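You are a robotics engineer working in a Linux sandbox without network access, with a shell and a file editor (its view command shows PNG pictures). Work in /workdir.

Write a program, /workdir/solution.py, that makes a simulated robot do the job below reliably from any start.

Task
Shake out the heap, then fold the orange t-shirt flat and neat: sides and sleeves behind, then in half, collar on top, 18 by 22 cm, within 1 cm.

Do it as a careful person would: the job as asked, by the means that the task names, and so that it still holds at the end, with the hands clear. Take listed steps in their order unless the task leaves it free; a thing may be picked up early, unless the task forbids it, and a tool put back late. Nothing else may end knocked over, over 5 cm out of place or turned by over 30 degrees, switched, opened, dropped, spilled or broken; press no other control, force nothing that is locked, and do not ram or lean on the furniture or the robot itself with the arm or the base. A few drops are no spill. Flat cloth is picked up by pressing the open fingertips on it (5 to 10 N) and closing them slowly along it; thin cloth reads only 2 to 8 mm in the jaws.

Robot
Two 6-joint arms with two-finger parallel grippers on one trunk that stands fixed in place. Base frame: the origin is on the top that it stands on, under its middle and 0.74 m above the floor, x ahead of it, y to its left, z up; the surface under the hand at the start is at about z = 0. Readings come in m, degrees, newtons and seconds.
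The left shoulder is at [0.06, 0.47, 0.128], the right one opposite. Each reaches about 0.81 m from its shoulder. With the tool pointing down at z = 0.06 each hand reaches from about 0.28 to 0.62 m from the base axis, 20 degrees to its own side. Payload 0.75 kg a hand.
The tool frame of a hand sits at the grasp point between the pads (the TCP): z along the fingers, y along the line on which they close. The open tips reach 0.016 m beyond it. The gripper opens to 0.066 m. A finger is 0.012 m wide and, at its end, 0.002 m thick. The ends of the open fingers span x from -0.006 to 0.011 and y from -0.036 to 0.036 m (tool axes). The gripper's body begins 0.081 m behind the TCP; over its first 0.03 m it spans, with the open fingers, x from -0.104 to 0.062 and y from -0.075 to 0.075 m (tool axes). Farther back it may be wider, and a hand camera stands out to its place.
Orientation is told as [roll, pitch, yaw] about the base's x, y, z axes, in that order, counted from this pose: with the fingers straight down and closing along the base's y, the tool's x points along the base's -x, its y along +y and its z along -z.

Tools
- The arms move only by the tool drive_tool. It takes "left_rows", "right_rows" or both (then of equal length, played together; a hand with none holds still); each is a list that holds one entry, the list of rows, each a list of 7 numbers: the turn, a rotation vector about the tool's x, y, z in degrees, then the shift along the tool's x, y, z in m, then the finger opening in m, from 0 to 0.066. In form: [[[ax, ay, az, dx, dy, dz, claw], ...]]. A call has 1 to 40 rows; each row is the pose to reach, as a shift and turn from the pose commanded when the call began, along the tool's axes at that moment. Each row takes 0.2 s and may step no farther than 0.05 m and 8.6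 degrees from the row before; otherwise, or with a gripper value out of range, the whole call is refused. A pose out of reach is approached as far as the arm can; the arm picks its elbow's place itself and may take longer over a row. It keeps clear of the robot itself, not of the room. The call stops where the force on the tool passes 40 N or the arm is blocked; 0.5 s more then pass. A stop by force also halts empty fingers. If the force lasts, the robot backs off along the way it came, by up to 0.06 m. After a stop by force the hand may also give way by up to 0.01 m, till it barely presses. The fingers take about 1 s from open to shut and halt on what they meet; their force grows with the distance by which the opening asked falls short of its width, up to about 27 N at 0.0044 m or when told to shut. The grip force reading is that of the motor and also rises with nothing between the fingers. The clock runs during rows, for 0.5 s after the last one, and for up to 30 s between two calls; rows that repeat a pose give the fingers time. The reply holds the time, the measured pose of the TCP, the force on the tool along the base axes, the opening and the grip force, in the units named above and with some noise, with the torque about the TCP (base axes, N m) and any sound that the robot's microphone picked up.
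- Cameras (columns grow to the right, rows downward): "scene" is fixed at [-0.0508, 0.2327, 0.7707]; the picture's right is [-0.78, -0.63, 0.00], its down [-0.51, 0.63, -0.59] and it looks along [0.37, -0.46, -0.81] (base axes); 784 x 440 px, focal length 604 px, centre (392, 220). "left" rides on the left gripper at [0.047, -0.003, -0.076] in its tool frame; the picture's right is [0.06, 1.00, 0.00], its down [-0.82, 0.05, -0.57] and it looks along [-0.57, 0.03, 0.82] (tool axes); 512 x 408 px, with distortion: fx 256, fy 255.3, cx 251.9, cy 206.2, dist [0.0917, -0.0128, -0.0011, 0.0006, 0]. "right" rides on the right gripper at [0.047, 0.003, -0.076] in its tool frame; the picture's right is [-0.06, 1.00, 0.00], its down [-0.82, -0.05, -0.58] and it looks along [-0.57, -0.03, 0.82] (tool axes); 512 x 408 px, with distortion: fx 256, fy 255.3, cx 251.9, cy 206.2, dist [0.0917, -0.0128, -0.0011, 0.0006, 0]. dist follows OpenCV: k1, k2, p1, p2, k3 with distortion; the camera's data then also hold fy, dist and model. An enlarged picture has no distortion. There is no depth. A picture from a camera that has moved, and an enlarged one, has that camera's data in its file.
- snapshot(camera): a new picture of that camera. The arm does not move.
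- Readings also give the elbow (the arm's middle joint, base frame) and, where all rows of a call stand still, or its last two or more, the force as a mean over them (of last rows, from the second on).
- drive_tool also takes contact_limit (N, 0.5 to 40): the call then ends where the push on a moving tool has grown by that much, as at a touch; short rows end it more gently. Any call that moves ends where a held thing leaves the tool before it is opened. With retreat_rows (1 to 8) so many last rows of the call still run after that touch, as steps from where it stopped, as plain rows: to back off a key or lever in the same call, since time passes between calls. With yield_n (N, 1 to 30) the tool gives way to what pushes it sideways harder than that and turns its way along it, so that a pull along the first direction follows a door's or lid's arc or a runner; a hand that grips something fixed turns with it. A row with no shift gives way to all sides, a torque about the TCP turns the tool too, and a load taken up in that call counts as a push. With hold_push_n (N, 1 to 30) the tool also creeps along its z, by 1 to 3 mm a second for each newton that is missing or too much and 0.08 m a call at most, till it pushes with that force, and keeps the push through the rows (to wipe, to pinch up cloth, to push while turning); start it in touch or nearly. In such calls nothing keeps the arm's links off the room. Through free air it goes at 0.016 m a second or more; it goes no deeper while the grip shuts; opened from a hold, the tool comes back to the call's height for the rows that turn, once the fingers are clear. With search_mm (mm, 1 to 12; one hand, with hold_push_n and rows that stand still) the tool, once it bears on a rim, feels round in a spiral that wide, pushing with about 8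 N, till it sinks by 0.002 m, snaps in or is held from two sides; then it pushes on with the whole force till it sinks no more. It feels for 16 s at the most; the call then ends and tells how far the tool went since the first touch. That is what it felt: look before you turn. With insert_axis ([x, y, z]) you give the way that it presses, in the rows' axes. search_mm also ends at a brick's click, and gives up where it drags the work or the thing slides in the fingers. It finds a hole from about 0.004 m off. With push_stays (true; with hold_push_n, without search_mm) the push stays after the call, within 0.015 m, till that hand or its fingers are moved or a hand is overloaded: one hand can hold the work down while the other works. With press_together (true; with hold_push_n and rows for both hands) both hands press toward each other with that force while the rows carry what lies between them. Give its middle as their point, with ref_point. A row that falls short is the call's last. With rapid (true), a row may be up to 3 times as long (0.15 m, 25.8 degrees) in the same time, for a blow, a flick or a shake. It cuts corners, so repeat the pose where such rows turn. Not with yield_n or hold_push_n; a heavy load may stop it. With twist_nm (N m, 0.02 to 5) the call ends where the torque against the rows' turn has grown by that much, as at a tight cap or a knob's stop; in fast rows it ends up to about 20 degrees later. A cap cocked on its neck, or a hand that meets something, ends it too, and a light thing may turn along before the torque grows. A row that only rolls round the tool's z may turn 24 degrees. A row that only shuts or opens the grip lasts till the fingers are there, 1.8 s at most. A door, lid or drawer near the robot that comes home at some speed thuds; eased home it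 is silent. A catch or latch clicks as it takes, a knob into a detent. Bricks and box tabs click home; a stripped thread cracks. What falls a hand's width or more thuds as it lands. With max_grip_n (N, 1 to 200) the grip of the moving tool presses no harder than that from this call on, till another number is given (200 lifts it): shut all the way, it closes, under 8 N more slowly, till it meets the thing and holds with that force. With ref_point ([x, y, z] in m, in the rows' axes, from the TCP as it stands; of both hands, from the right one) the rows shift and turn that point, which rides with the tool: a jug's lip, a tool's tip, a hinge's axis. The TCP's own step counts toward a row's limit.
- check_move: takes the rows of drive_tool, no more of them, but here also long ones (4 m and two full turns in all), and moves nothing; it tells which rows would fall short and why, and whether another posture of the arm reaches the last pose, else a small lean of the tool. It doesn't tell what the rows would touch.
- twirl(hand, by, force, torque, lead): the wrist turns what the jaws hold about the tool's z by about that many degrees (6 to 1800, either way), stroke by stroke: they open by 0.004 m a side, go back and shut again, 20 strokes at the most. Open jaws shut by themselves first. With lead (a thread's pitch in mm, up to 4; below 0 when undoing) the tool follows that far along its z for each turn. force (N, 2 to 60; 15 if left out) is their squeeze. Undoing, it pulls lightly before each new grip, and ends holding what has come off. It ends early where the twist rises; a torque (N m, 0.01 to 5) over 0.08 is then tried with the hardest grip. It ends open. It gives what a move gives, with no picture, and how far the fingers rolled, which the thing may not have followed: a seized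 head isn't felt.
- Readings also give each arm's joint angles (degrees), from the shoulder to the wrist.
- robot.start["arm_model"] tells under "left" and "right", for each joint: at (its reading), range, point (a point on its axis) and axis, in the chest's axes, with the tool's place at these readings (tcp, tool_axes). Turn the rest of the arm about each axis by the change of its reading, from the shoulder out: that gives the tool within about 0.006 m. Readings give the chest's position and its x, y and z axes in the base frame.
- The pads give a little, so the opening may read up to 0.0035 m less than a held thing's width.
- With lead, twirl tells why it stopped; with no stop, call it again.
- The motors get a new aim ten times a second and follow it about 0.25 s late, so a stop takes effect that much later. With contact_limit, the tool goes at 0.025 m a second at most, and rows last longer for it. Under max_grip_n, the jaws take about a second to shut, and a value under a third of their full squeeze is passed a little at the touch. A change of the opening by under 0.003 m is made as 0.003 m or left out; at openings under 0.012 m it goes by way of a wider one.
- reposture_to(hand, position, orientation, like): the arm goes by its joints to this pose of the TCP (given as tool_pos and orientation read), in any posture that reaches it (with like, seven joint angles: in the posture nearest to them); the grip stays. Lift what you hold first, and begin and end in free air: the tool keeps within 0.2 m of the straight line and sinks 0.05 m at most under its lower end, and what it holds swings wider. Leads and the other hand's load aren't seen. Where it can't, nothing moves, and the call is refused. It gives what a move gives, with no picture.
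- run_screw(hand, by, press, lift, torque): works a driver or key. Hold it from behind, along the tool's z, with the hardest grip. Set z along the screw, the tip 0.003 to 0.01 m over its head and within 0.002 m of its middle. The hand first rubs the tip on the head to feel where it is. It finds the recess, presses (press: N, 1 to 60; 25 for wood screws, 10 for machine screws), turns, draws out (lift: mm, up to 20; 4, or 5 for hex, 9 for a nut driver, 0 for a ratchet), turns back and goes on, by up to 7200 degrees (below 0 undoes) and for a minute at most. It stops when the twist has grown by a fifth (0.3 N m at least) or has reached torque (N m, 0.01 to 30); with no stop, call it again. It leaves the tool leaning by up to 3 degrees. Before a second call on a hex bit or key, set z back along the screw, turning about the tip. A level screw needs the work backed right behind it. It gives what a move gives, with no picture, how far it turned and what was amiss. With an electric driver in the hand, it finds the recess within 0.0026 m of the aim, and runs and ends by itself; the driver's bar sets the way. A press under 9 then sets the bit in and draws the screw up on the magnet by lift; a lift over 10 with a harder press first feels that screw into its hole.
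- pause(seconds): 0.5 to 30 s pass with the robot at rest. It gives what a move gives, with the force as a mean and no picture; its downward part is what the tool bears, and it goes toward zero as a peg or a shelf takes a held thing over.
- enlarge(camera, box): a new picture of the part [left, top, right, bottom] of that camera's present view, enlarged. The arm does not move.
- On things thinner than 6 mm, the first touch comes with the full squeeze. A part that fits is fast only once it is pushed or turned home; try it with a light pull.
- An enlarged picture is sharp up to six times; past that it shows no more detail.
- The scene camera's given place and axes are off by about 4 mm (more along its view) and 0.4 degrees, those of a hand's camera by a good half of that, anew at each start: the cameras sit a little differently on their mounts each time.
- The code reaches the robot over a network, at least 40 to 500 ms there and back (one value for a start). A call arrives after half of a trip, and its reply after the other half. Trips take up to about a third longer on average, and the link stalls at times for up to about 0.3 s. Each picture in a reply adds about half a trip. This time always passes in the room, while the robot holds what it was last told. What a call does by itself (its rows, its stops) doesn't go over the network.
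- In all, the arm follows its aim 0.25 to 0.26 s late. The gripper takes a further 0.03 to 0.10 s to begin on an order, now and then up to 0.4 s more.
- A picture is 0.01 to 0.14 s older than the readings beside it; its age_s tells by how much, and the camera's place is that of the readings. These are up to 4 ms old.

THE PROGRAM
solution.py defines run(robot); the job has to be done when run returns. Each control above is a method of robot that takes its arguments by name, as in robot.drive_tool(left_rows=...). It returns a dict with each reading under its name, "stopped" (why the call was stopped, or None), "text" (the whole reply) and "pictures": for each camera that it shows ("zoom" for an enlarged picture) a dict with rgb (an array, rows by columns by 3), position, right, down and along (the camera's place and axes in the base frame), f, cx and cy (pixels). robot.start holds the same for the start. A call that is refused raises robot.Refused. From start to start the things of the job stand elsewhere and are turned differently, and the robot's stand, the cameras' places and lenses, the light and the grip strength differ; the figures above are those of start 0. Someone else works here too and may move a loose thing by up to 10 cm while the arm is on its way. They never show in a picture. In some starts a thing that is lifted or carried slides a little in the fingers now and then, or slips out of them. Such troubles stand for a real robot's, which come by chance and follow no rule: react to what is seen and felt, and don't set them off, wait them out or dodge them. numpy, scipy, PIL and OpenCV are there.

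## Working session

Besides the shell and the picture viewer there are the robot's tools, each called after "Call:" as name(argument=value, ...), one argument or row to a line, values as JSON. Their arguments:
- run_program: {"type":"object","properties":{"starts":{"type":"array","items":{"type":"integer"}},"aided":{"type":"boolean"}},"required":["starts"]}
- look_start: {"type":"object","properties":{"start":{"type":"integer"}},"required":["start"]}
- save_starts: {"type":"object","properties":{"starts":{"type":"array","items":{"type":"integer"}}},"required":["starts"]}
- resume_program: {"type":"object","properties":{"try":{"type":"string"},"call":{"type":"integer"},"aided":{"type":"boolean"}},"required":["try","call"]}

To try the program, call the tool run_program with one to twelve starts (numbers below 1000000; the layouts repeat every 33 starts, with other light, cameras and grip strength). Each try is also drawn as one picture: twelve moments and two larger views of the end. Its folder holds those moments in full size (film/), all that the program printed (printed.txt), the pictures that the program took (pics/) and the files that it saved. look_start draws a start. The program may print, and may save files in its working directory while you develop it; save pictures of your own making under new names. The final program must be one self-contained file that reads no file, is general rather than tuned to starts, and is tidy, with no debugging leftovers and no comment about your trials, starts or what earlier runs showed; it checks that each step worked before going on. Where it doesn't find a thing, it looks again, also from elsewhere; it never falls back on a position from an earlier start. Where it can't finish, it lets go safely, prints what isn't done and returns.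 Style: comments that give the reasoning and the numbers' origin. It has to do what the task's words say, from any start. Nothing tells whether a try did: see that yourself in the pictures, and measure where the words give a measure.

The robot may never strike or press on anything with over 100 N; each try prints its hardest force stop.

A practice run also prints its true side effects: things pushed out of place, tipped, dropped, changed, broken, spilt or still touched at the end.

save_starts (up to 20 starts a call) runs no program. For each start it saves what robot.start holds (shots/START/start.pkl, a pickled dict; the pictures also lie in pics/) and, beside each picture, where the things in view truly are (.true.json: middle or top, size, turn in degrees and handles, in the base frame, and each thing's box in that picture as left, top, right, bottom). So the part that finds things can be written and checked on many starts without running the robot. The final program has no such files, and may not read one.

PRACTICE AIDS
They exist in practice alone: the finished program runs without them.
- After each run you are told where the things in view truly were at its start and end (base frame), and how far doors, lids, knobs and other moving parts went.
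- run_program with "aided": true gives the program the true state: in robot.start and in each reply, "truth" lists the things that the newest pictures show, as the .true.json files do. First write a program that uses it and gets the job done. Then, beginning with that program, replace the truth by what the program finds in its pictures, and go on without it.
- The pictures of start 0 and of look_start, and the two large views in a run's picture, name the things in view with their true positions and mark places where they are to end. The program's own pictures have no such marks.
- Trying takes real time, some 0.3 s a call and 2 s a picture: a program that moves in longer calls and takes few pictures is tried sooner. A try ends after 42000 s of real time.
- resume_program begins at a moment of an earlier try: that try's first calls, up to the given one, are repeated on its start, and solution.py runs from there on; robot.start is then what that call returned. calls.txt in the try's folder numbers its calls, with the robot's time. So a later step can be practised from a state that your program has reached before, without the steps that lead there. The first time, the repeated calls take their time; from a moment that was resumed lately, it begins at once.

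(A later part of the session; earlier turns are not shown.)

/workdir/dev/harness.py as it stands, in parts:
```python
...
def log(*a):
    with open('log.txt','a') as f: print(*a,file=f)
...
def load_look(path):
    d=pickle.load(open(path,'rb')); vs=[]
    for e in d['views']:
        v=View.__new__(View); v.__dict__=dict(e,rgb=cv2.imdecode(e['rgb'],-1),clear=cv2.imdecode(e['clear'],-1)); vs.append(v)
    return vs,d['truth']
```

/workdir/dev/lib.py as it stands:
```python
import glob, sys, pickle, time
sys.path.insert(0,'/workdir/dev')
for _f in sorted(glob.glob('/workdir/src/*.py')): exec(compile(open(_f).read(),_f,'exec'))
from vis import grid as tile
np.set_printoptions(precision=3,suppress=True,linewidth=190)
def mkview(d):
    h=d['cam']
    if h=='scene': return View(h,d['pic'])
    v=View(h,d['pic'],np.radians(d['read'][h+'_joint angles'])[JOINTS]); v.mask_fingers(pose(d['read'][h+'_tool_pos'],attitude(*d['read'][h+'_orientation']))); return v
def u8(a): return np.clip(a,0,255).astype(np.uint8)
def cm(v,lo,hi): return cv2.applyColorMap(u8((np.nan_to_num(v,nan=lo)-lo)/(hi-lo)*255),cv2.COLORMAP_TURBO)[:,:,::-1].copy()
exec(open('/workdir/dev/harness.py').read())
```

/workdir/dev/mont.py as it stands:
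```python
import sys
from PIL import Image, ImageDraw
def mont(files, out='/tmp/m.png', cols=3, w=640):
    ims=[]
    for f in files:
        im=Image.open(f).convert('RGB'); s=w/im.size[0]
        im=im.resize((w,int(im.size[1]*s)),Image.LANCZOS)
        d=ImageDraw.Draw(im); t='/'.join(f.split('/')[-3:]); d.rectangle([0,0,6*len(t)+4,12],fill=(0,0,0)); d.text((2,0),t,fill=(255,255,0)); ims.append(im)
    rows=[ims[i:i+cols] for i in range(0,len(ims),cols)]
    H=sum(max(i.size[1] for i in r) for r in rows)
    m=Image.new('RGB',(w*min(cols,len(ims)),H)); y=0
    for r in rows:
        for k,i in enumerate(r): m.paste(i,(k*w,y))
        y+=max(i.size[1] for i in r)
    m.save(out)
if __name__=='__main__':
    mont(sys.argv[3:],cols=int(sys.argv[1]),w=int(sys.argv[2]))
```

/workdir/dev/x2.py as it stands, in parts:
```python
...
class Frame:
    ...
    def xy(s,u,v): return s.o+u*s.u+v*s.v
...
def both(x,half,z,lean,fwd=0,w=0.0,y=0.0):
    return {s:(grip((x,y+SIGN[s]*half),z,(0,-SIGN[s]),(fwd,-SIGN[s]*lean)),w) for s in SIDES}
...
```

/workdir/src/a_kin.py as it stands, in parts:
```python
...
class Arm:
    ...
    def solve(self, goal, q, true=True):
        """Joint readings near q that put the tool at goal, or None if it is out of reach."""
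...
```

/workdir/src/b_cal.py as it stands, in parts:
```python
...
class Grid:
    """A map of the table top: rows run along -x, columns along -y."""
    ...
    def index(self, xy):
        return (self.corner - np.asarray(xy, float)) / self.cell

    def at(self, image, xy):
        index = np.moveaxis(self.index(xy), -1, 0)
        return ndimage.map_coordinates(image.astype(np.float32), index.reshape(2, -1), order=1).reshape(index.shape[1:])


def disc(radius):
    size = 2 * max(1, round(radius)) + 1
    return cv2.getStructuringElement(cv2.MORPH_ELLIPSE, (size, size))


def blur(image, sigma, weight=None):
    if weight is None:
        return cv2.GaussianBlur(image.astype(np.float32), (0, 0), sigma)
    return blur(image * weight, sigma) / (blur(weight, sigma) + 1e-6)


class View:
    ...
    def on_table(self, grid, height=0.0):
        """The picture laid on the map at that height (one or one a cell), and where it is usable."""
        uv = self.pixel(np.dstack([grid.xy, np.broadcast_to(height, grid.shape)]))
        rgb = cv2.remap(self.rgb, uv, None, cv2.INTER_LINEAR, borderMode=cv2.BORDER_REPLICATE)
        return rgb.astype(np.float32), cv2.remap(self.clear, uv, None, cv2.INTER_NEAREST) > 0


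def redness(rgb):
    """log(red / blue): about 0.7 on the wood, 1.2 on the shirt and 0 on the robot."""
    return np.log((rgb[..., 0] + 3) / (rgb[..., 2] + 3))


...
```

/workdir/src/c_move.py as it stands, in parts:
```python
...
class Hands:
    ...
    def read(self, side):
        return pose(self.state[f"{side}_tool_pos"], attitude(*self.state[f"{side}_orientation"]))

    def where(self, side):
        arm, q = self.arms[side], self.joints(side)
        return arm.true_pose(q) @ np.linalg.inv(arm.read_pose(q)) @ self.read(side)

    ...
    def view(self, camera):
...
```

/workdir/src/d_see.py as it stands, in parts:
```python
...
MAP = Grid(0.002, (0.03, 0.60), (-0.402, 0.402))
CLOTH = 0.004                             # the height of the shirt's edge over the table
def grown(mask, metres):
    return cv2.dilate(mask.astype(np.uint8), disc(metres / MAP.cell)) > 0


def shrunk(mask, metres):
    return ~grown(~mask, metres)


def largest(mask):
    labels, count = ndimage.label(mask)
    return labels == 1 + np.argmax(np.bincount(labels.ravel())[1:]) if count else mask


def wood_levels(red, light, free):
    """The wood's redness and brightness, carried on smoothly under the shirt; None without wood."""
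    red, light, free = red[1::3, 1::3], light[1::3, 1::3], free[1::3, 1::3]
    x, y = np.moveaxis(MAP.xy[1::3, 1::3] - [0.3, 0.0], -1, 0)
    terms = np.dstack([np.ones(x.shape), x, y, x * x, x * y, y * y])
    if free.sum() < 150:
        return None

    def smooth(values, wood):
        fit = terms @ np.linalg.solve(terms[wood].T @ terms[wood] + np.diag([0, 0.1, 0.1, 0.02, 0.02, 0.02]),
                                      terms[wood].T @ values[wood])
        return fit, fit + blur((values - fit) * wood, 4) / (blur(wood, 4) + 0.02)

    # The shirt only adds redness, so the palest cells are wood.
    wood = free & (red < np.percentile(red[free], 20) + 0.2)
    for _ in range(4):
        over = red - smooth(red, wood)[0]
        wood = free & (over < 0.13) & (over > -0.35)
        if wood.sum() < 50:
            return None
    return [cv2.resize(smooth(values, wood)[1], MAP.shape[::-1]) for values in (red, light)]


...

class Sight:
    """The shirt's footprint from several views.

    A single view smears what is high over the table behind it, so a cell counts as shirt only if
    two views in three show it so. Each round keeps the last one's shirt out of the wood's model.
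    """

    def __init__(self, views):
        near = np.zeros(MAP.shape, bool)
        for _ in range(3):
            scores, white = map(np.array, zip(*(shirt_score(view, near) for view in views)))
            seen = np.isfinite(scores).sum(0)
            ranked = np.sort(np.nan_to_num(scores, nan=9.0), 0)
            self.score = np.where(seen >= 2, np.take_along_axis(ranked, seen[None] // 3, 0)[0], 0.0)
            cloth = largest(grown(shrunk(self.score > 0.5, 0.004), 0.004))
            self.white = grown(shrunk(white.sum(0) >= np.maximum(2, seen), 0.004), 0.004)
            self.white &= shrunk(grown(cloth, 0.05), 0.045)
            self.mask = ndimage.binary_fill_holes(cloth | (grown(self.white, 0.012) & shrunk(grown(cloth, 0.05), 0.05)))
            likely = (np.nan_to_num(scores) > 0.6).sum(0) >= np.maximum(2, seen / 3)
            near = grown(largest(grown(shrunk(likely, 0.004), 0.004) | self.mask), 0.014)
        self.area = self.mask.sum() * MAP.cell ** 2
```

View /tmp/m.png

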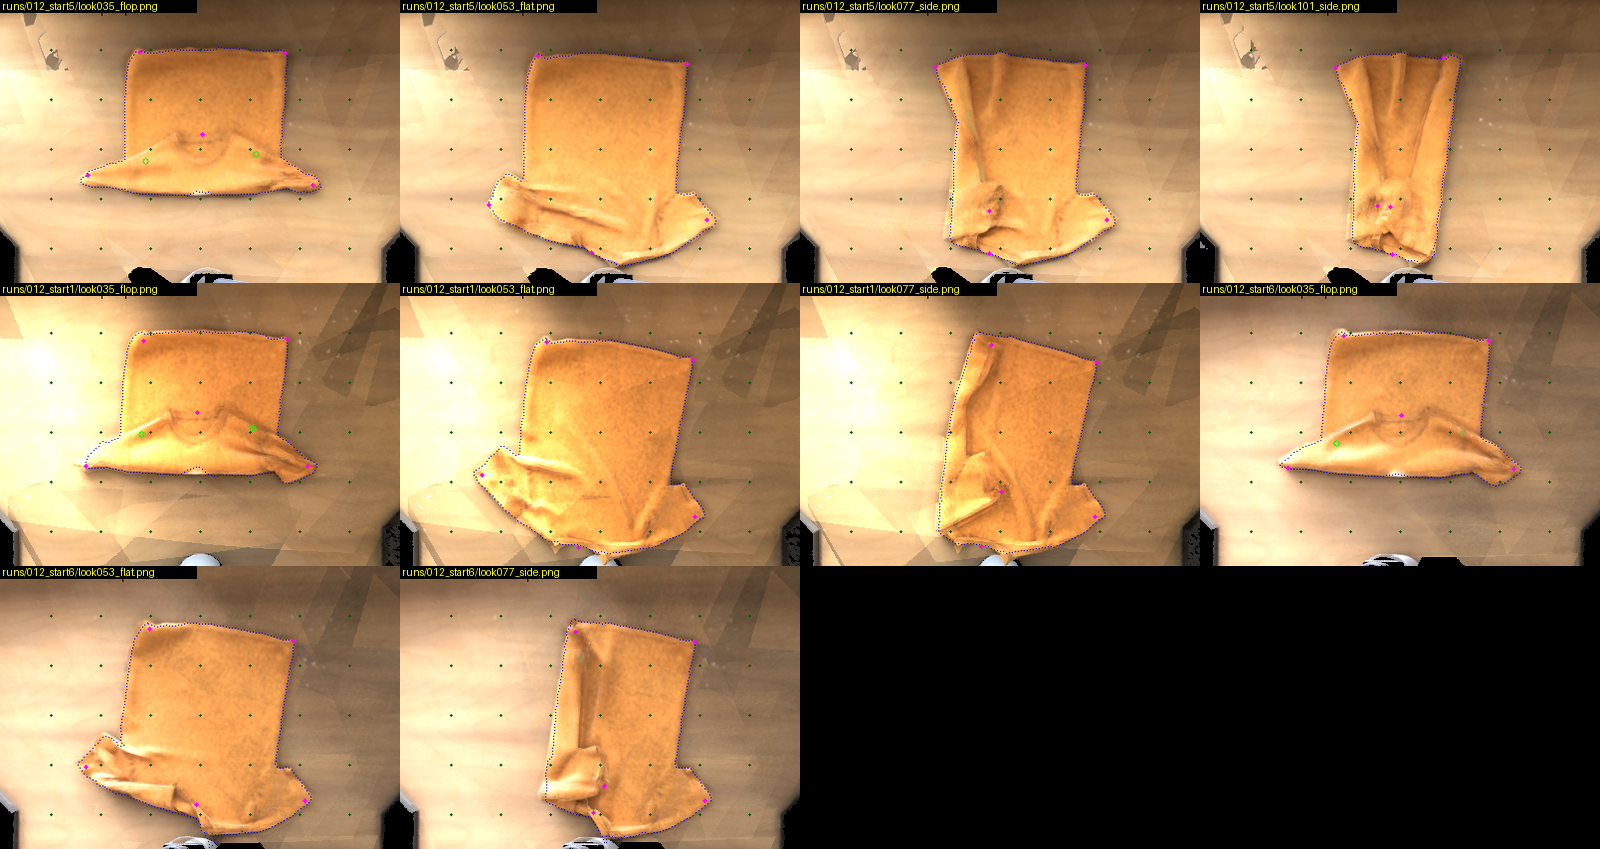

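```bash
cd /workdir; python3 dev/mont.py 4 400 $(ls runs/012_start{0,2,3,4,7,8,9,10}/look*_flat.png runs/011_start2/look*flop.png runs/012_start{2,3,4,7}/look*flop.png 2>/dev/null); grep -h -o "'lies_open': [0-9.]*" runs/012_start*/log.txt | tr '\n' ' '
```

```text
'lies_open': 0.21 'lies_open': 0.67 'lies_open': 0.66 'lies_open': 0.21 'lies_open': 0.67 'lies_open': 0.94 'lies_open': 0.76 'lies_open': 0.21 'lies_open': 0.21 'lies_open': 0.2 'lies_open': 0.66 'lies_open': 0.57 'lies_open': 0.21 'lies_open': 0.66 'lies_open': 0.9 'lies_open': 0.21 'lies_open': 0.67 'lies_open': 0.87 'lies_open': 0.2 'lies_open': 0.67 'lies_open': 0.89 'lies_open': 0.74 'lies_open': 0.52 'lies_open': 0.32 'lies_open': 0.2 'lies_open': 0.67 'lies_open': 0.9 'lies_open': 0.72 'lies_open': 0.2 'lies_open': 0.66 'lies_open': 0.6 'lies_open': 0.21 'lies_open': 0.67 'lies_open': 0.65 'lies_open': 0.21 'lies_open': 0.67 'lies_open': 0.87 
```

View /tmp/m.png

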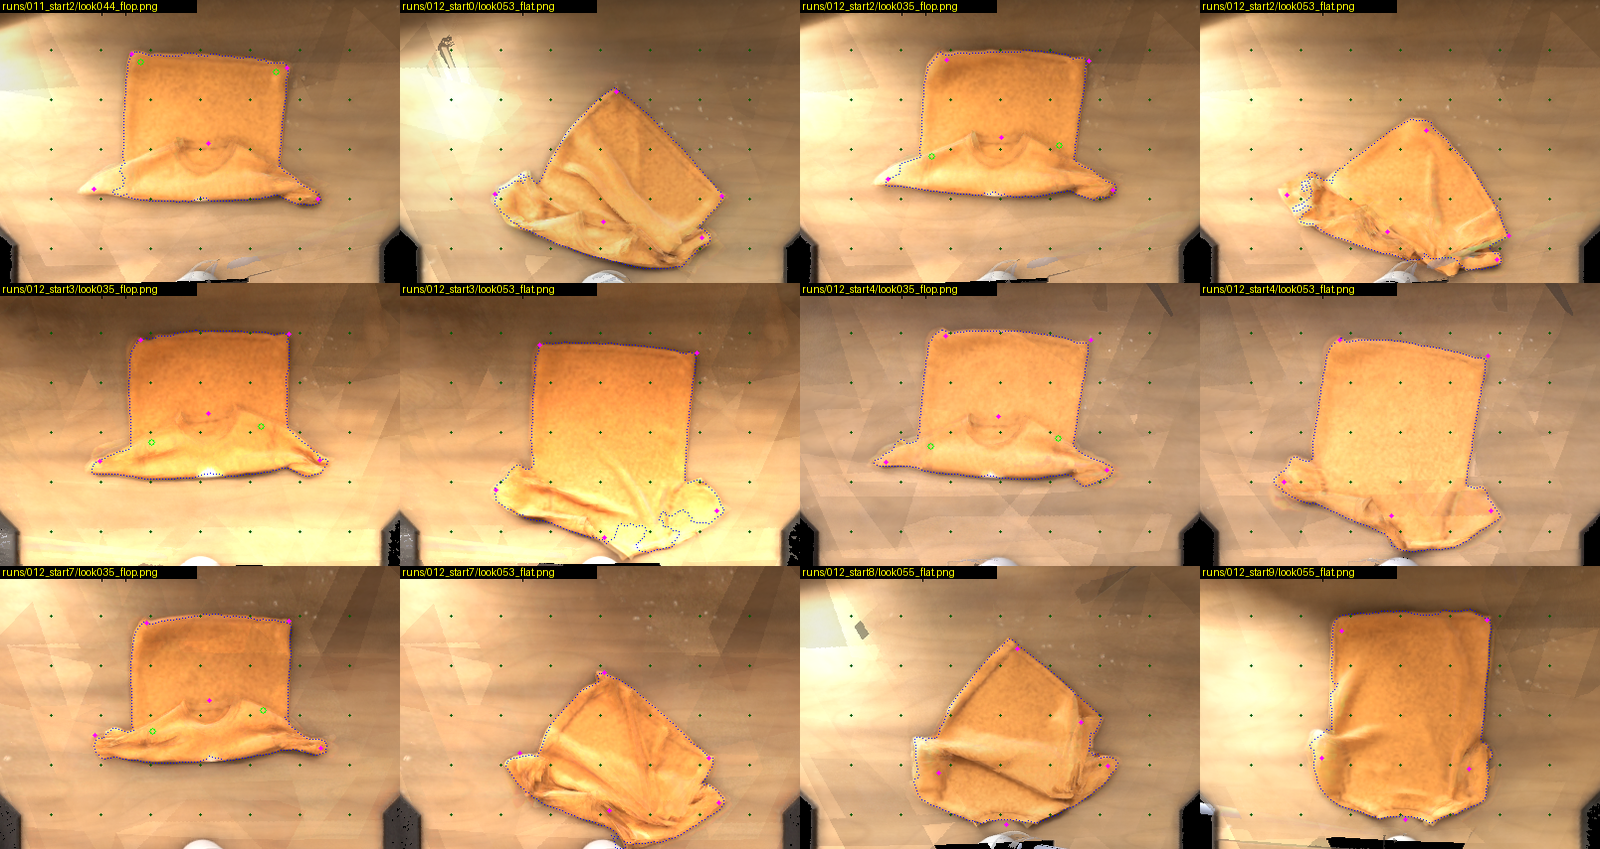

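```bash
cd /workdir; cat dev/vis.py | head -40; cat > /tmp/a.py <<'E'
import sys,warnings; sys.path.insert(0,'/workdir/dev')
from lib import *
ims=[]
for f,box in (('runs/011_start2/look044_flop.pkl',(0.15,0.35,0.08,0.30)),('runs/012_start3/look053_flat.pkl',(0.04,0.24,-0.22,0.0))):
    vs,t=load_look(f); g=Grid(0.00125,box[:2],box[2:])
    for mode in range(2):
      for v in vs:
        rgb,u=v.on_table(g,0.006)
        ims.append(u8(rgb*u[...,None]) if mode==0 else cm(np.where(u,redness(rgb),np.nan),0,1.2))
    print([np.percentile(v.rgb.reshape(-1,3),99.7,axis=0) for v in vs])
tile(ims,9)
E
python3 /tmp/a.py
```

```text
import numpy as np, cv2, json, pickle
def load(png):
    c=json.load(open(png.replace('.png','.json')))
    c={k:(np.array(v) if isinstance(v,list) else v) for k,v in c.items()}
    c['rgb']=cv2.imread(png)[:,:,::-1].copy()
    return c
def project(c,P):
    d=np.asarray(P,float)-c['position']
    z=d@c['along']; zz=np.where(z>1e-3,z,np.nan)
    x=d@c['right']/zz; y=d@c['down']/zz
    if c.get('dist') is not None:
        k1,k2,p1,p2,k3=c['dist']; r2=x*x+y*y; r2=np.where(r2<2.5,r2,np.nan); g=1+r2*(k1+r2*(k2+r2*k3))
        x,y=x*g+2*p1*x*y+p2*(r2+2*x*x), y*g+p1*(r2+2*y*y)+2*p2*x*y
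    return np.stack([c['cx']+c['f']*x, c['cy']+c.get('fy',c['f'])*y],-1)
def top(c,x0=-0.2,x1=0.7,y0=-0.65,y1=0.65,res=0.002,z=0.,grid=True):
    xs=np.arange(x1,x0,-res); ys=np.arange(y1,y0,-res)
    X,Y=np.meshgrid(xs,ys,indexing='ij')
    uv=np.nan_to_num(project(c,np.stack([X,Y,np.full_like(X,z)],-1)),nan=-100).astype(np.float32)
    im=cv2.remap(c['rgb'],uv[...,0]-0.5,uv[...,1]-0.5,cv2.INTER_LINEAR)
    if grid:
        for x in np.arange(np.ceil(x0*10)/10,x1,0.1):
            r=int(round((x1-x)/res)); im[r:r+1,::4]=(0,255,255); cv2.putText(im,f'{x:.1f}',(0,r),0,0.35,(0,255,255))
        for y in np.arange(np.ceil(y0*10)/10,y1,0.1):
            r=int(round((y1-y)/res)); im[::4,r:r+1]=(0,255,255); cv2.putText(im,f'{y:.1f}',(r,10),0,0.35,(0,255,255))
    return im
def grid(ims,cols,out='/tmp/m.png'):
    h=max(i.shape[0] for i in ims); w=max(i.shape[1] for i in ims)
    rows=(len(ims)+cols-1)//cols
    m=np.zeros((rows*h,cols*w,3),np.uint8)
    for k,i in enumerate(ims):
        if i.ndim==2: i=np.dstack([i]*3)
        m[k//cols*h:k//cols*h+i.shape[0],k%cols*w:k%cols*w+i.shape[1]]=i
    cv2.imwrite(out,m[:,:,::-1])
[array([255., 255., 246.]), array([255., 255., 223.]), array([255., 255., 255.]), array([255., 255., 223.]), array([253., 216., 174.]), array([255., 255., 223.]), array([255., 255., 227.]), array([212., 188., 170.]), array([255., 250., 209.])]
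[array([255., 230., 193.]), array([242., 199., 180.]), array([255., 255., 255.]), array([255., 234., 170.]), array([243.   , 208.   , 150.315]), array([249., 178., 115.]), array([255., 173., 111.]), array([245., 233., 233.]), array([255., 194., 152.])]
```

View /tmp/m.png

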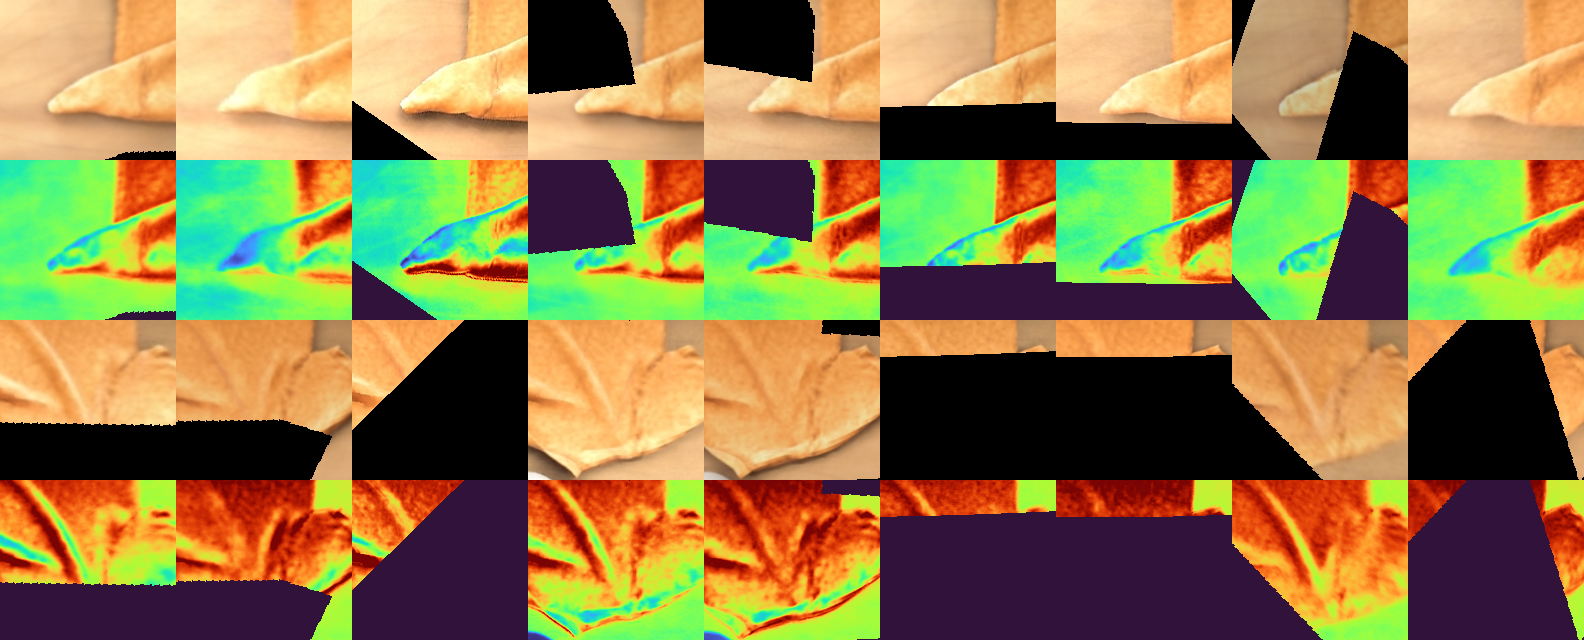

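```bash
cd /workdir; cat > /tmp/a.py <<'E'
import sys,warnings; sys.path.insert(0,'/workdir/dev')
from lib import *
def wood3(L,free):
    L,free=L[1::3,1::3],free[1::3,1::3]
    x,y=np.moveaxis(MAP.xy[1::3,1::3]-[0.3,0],-1,0); terms=np.dstack([np.ones(x.shape),x,y,x*x,x*y,y*y])
    out=[]
    for k in range(3):
        v=L[...,k]; fit=terms@np.linalg.solve(terms[free].T@terms[free]+np.diag([0,.1,.1,.02,.02,.02]),terms[free].T@v[free])
        out.append(cv2.resize(fit+blur((v-fit)*free,4)/(blur(free,4)+0.02),MAP.shape[::-1]))
    return np.dstack(out)
ims=[]
for f,k in (('runs/011_start2/look044_flop.pkl',0),('runs/011_start2/look044_flop.pkl',1),('runs/012_start3/look053_flat.pkl',3),('runs/012_start1/look053_flat.pkl',0),('runs/012_start4/look053_flat.pkl',4)):
    vs,t=load_look(f); s=Sight(vs); v=vs[k]; rgb,u=v.on_table(MAP,0.004); L=np.dstack([blur(np.log(rgb[...,c]+3),0.6) for c in range(3)])
    near=grown(s.mask,0.03)|(np.linalg.norm(MAP.xy-[0.23,0.19],axis=2)<0.07)
    grey=grown(shrunk(redness(rgb)<0.2,0.004),0.01)
    D=L-wood3(L,u&~near&~grey); D[~u]=np.nan
    ims+=[u8(rgb*u[...,None]),cm(D[...,1]-D[...,2],-0.4,0.4),cm(D[...,0]-D[...,1],-0.4,0.4),cm(D[...,1],-0.4,0.4)]
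tile([i[20:,:] for i in ims],4)
E
python3 /tmp/a.py
```

```text
(no output)
```

View /tmp/m.png

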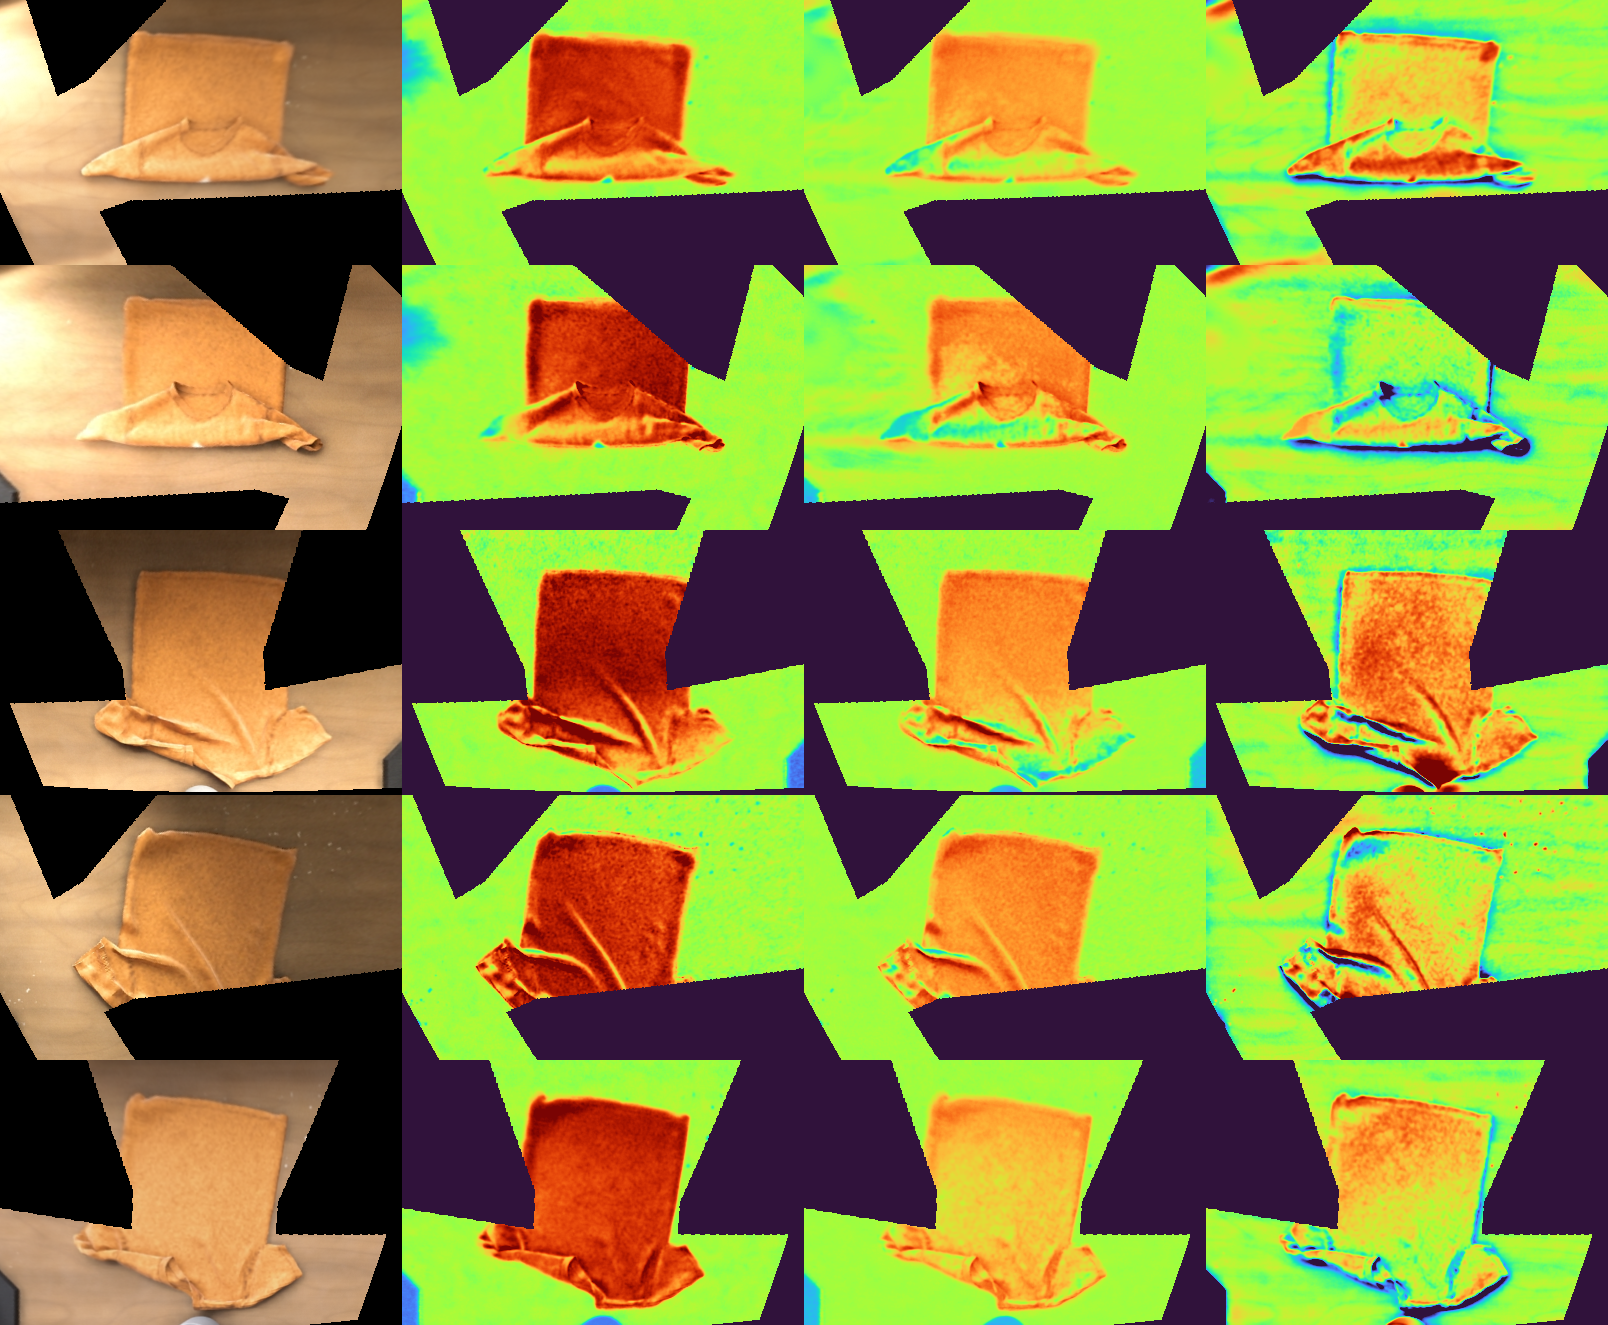

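```bash
cd /workdir; python3 - <<'E'
s=open('src/d_see.py').read()
a=s.index('def wood_levels'); b=s.index('class Sight')
new='''def wood_levels(colour, free):
    """The wood's colour, carried on smoothly under the shirt; None if too little wood shows."""
    colour, free = colour[1::3, 1::3], free[1::3, 1::3]
    x, y = np.moveaxis(MAP.xy[1::3, 1::3] - [0.3, 0.0], -1, 0)
    terms = np.dstack([np.ones(x.shape), x, y, x * x, x * y, y * y])
    if free.sum() < 150:
        return None

    def trend(values, wood):
        return terms @ np.linalg.solve(terms[wood].T @ terms[wood] + np.diag([0, 0.1, 0.1, 0.02, 0.02, 0.02]),
                                       terms[wood].T @ values[wood])

    # The shirt has less blue than the wood, so the palest cells are wood.
    yellow = colour[..., 0]
    wood = free & (yellow < np.percentile(yellow[free], 20) + 0.13)
    for _ in range(4):
        over = yellow - trend(yellow, wood)
        wood = free & (over < 0.08) & (over > -0.25)
        if wood.sum() < 50:
            return None
    smooth = trend(colour, wood)
    smooth += blur((colour - smooth) * wood[..., None], 4) / (blur(wood, 4)[..., None] + 0.02)
    return cv2.resize(smooth.astype(np.float32), MAP.shape[::-1])


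def shirt_score(view, near, height=CLOTH):
    """For each cell 0 on wood, about 1 on the shirt and nan where hidden; and where it is white."""
    rgb, clear = view.on_table(MAP, height)
    r, g, b = np.moveaxis(blur(np.log(rgb + 3), 0.6), -1, 0)
    colour = np.dstack([g - b, r - g, g])
    grey = grown(shrunk(r - b < 0.2, 0.004), 0.010)
    wood = wood_levels(colour, clear & ~grey & ~near)
    if wood is None:
        return np.full(MAP.shape, np.nan, np.float32), np.zeros(MAP.shape, bool)
    yellow, red, light = np.moveaxis(colour - wood, -1, 0)
    # log(green / blue) is 0.33 higher on the shirt, less where glare pales both. In strong light
    # the shirt's red and green reach the picture's ceiling: it is then brighter and less red.
    blown = np.clip(-red, 0, 0.15) * np.clip(light / 0.08, 0, 1)
    score = (np.maximum(yellow, 0) + 1.5 * blown) / np.clip(0.9 * wood[..., 0], 0.2, 0.33)
    white = clear & (r - b < 0.3) & (yellow + red < -0.15) & (light > -0.05)
    return np.where(clear & ~grey, score, np.nan).astype(np.float32), white


'''
open('src/d_see.py','w').write(s[:a]+new+s[b:])
E
cat > dev/segall.py <<'E'
import sys,warnings; sys.path.insert(0,'/workdir/dev')
from lib import *
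ims=[];D=[]
for f in sys.argv[2:]:
    vs,t=load_look(f); t0=time.time(); s=Sight(vs); dt=time.time()-t0
    im=cm(s.score,0,1.2)
    c,_=cv2.findContours(s.mask.astype(np.uint8),cv2.RETR_EXTERNAL,cv2.CHAIN_APPROX_NONE)
    for k in c: im[k[:,0,1],k[:,0,0]]=(255,255,255)
    if t:
        sd=(ndimage.distance_transform_edt(s.mask)-ndimage.distance_transform_edt(~s.mask)); sd=(sd-0.5*np.sign(sd))*2
        d=[float(MAP.at(sd,np.array(m[:2])[None])[0]) for m in t[0]['corners']]; D+=[(x,m[2]) for x,m in zip(d,t[0]['corners'])]
        for m in t[0]['corners']: cv2.circle(im,tuple(MAP.index(m[:2]).round().astype(int)[::-1].tolist()),2,(255,0,255),-1)
    im=cv2.resize(im[:,30:-30],None,fx=1600/int(sys.argv[1])/342,fy=1600/int(sys.argv[1])/342,interpolation=cv2.INTER_AREA)
    cv2.putText(im,f[5:-4].replace('start','').replace('look',''),(3,10),0,0.35,(255,255,255)); ims.append(im)
tile(ims,int(sys.argv[1])); D=np.array(D); print(dt,'inside by mm',np.percentile(D[:,0],[1,10,25,50,75,90,99]))
E
python3 dev/segall.py 8 runs/01[12]*/look*.pkl
```

```text
0.4014711380004883 inside by mm [-23.993  -9.831  -6.23   -3.357  -0.707   1.      3.645]
```

View /tmp/m.png

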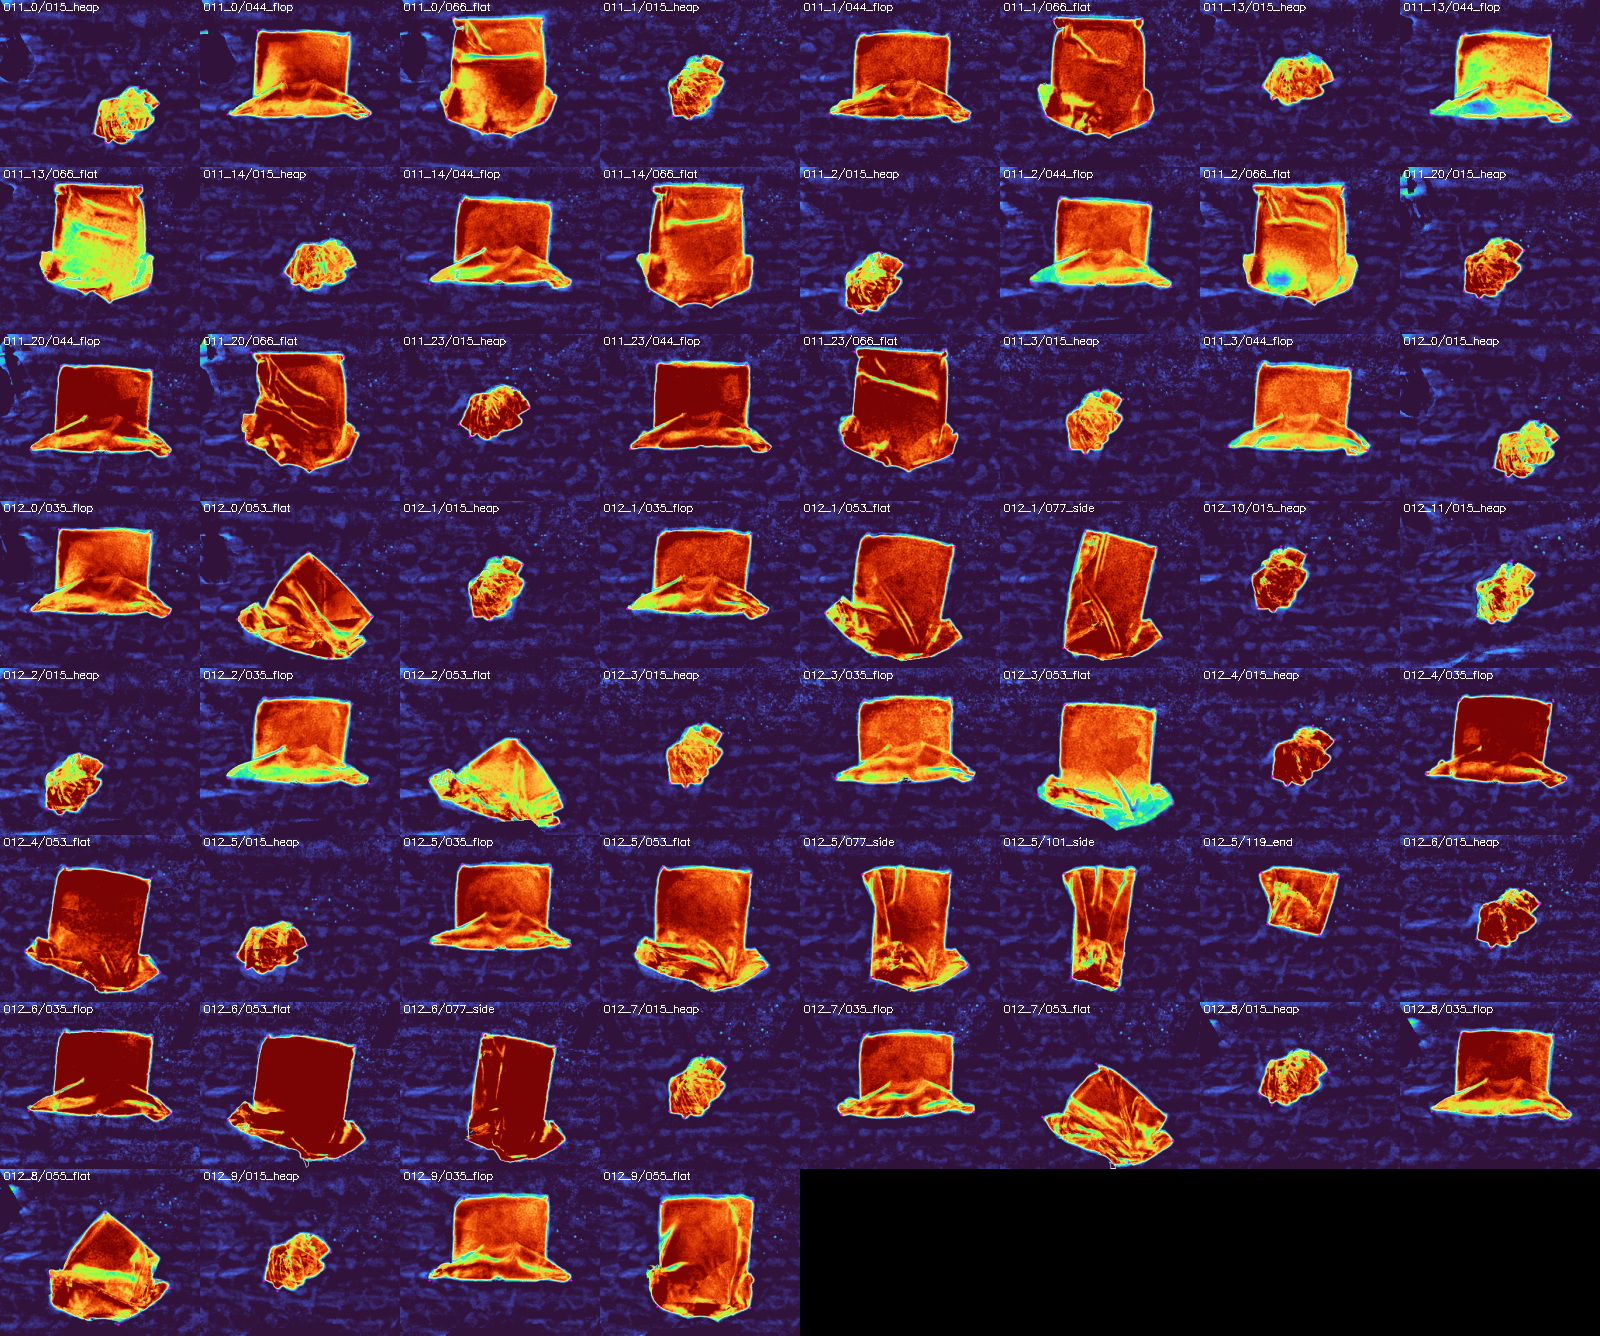

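```bash
cd /workdir; python3 - <<'E'
s=open('src/d_see.py').read()
s=s.replace("""            cloth = largest(grown(shrunk(self.score > 0.5, 0.004), 0.004))
""","""            # A blurred edge lies where the score is half of what the cloth beside it has.
            level = np.clip(0.5 * cv2.dilate(blur(self.score, 1.0), disc(0.008 / MAP.cell)), 0.22, 0.6)
            cloth = largest(grown(shrunk(self.score > level, 0.004), 0.004))
""").replace("(np.nan_to_num(scores) > 0.6)","(np.nan_to_num(scores) > 0.45)")
open('src/d_see.py','w').write(s)
E
python3 dev/segall.py 4 runs/011_start{13,2}/look*_fl*.pkl runs/012_start{2,3,6}/look*_fl*.pkl runs/012_start{11,2}/look*heap.pkl; tail -5 runs/012_start11/printed.txt; ls runs/012_start11/pics | tail -3
```

```text
0.4687073230743408 inside by mm [-12.259  -5.901  -4.463  -3.297  -0.707   0.3     4.59 ]
    def top(s,v): return s.out[abs(s.out[:,1]-v)<0.004,0].max()
                         ~~~~~~~~~~~~~~~~~~~~~~~~~~~~~~~~~~~~^^
    return umr_maximum(a, axis, None, out, keepdims, initial, where)
ValueError: zero-size array to reduction operation maximum which has no identity
039_left.png
040_right.json
040_right.png
```

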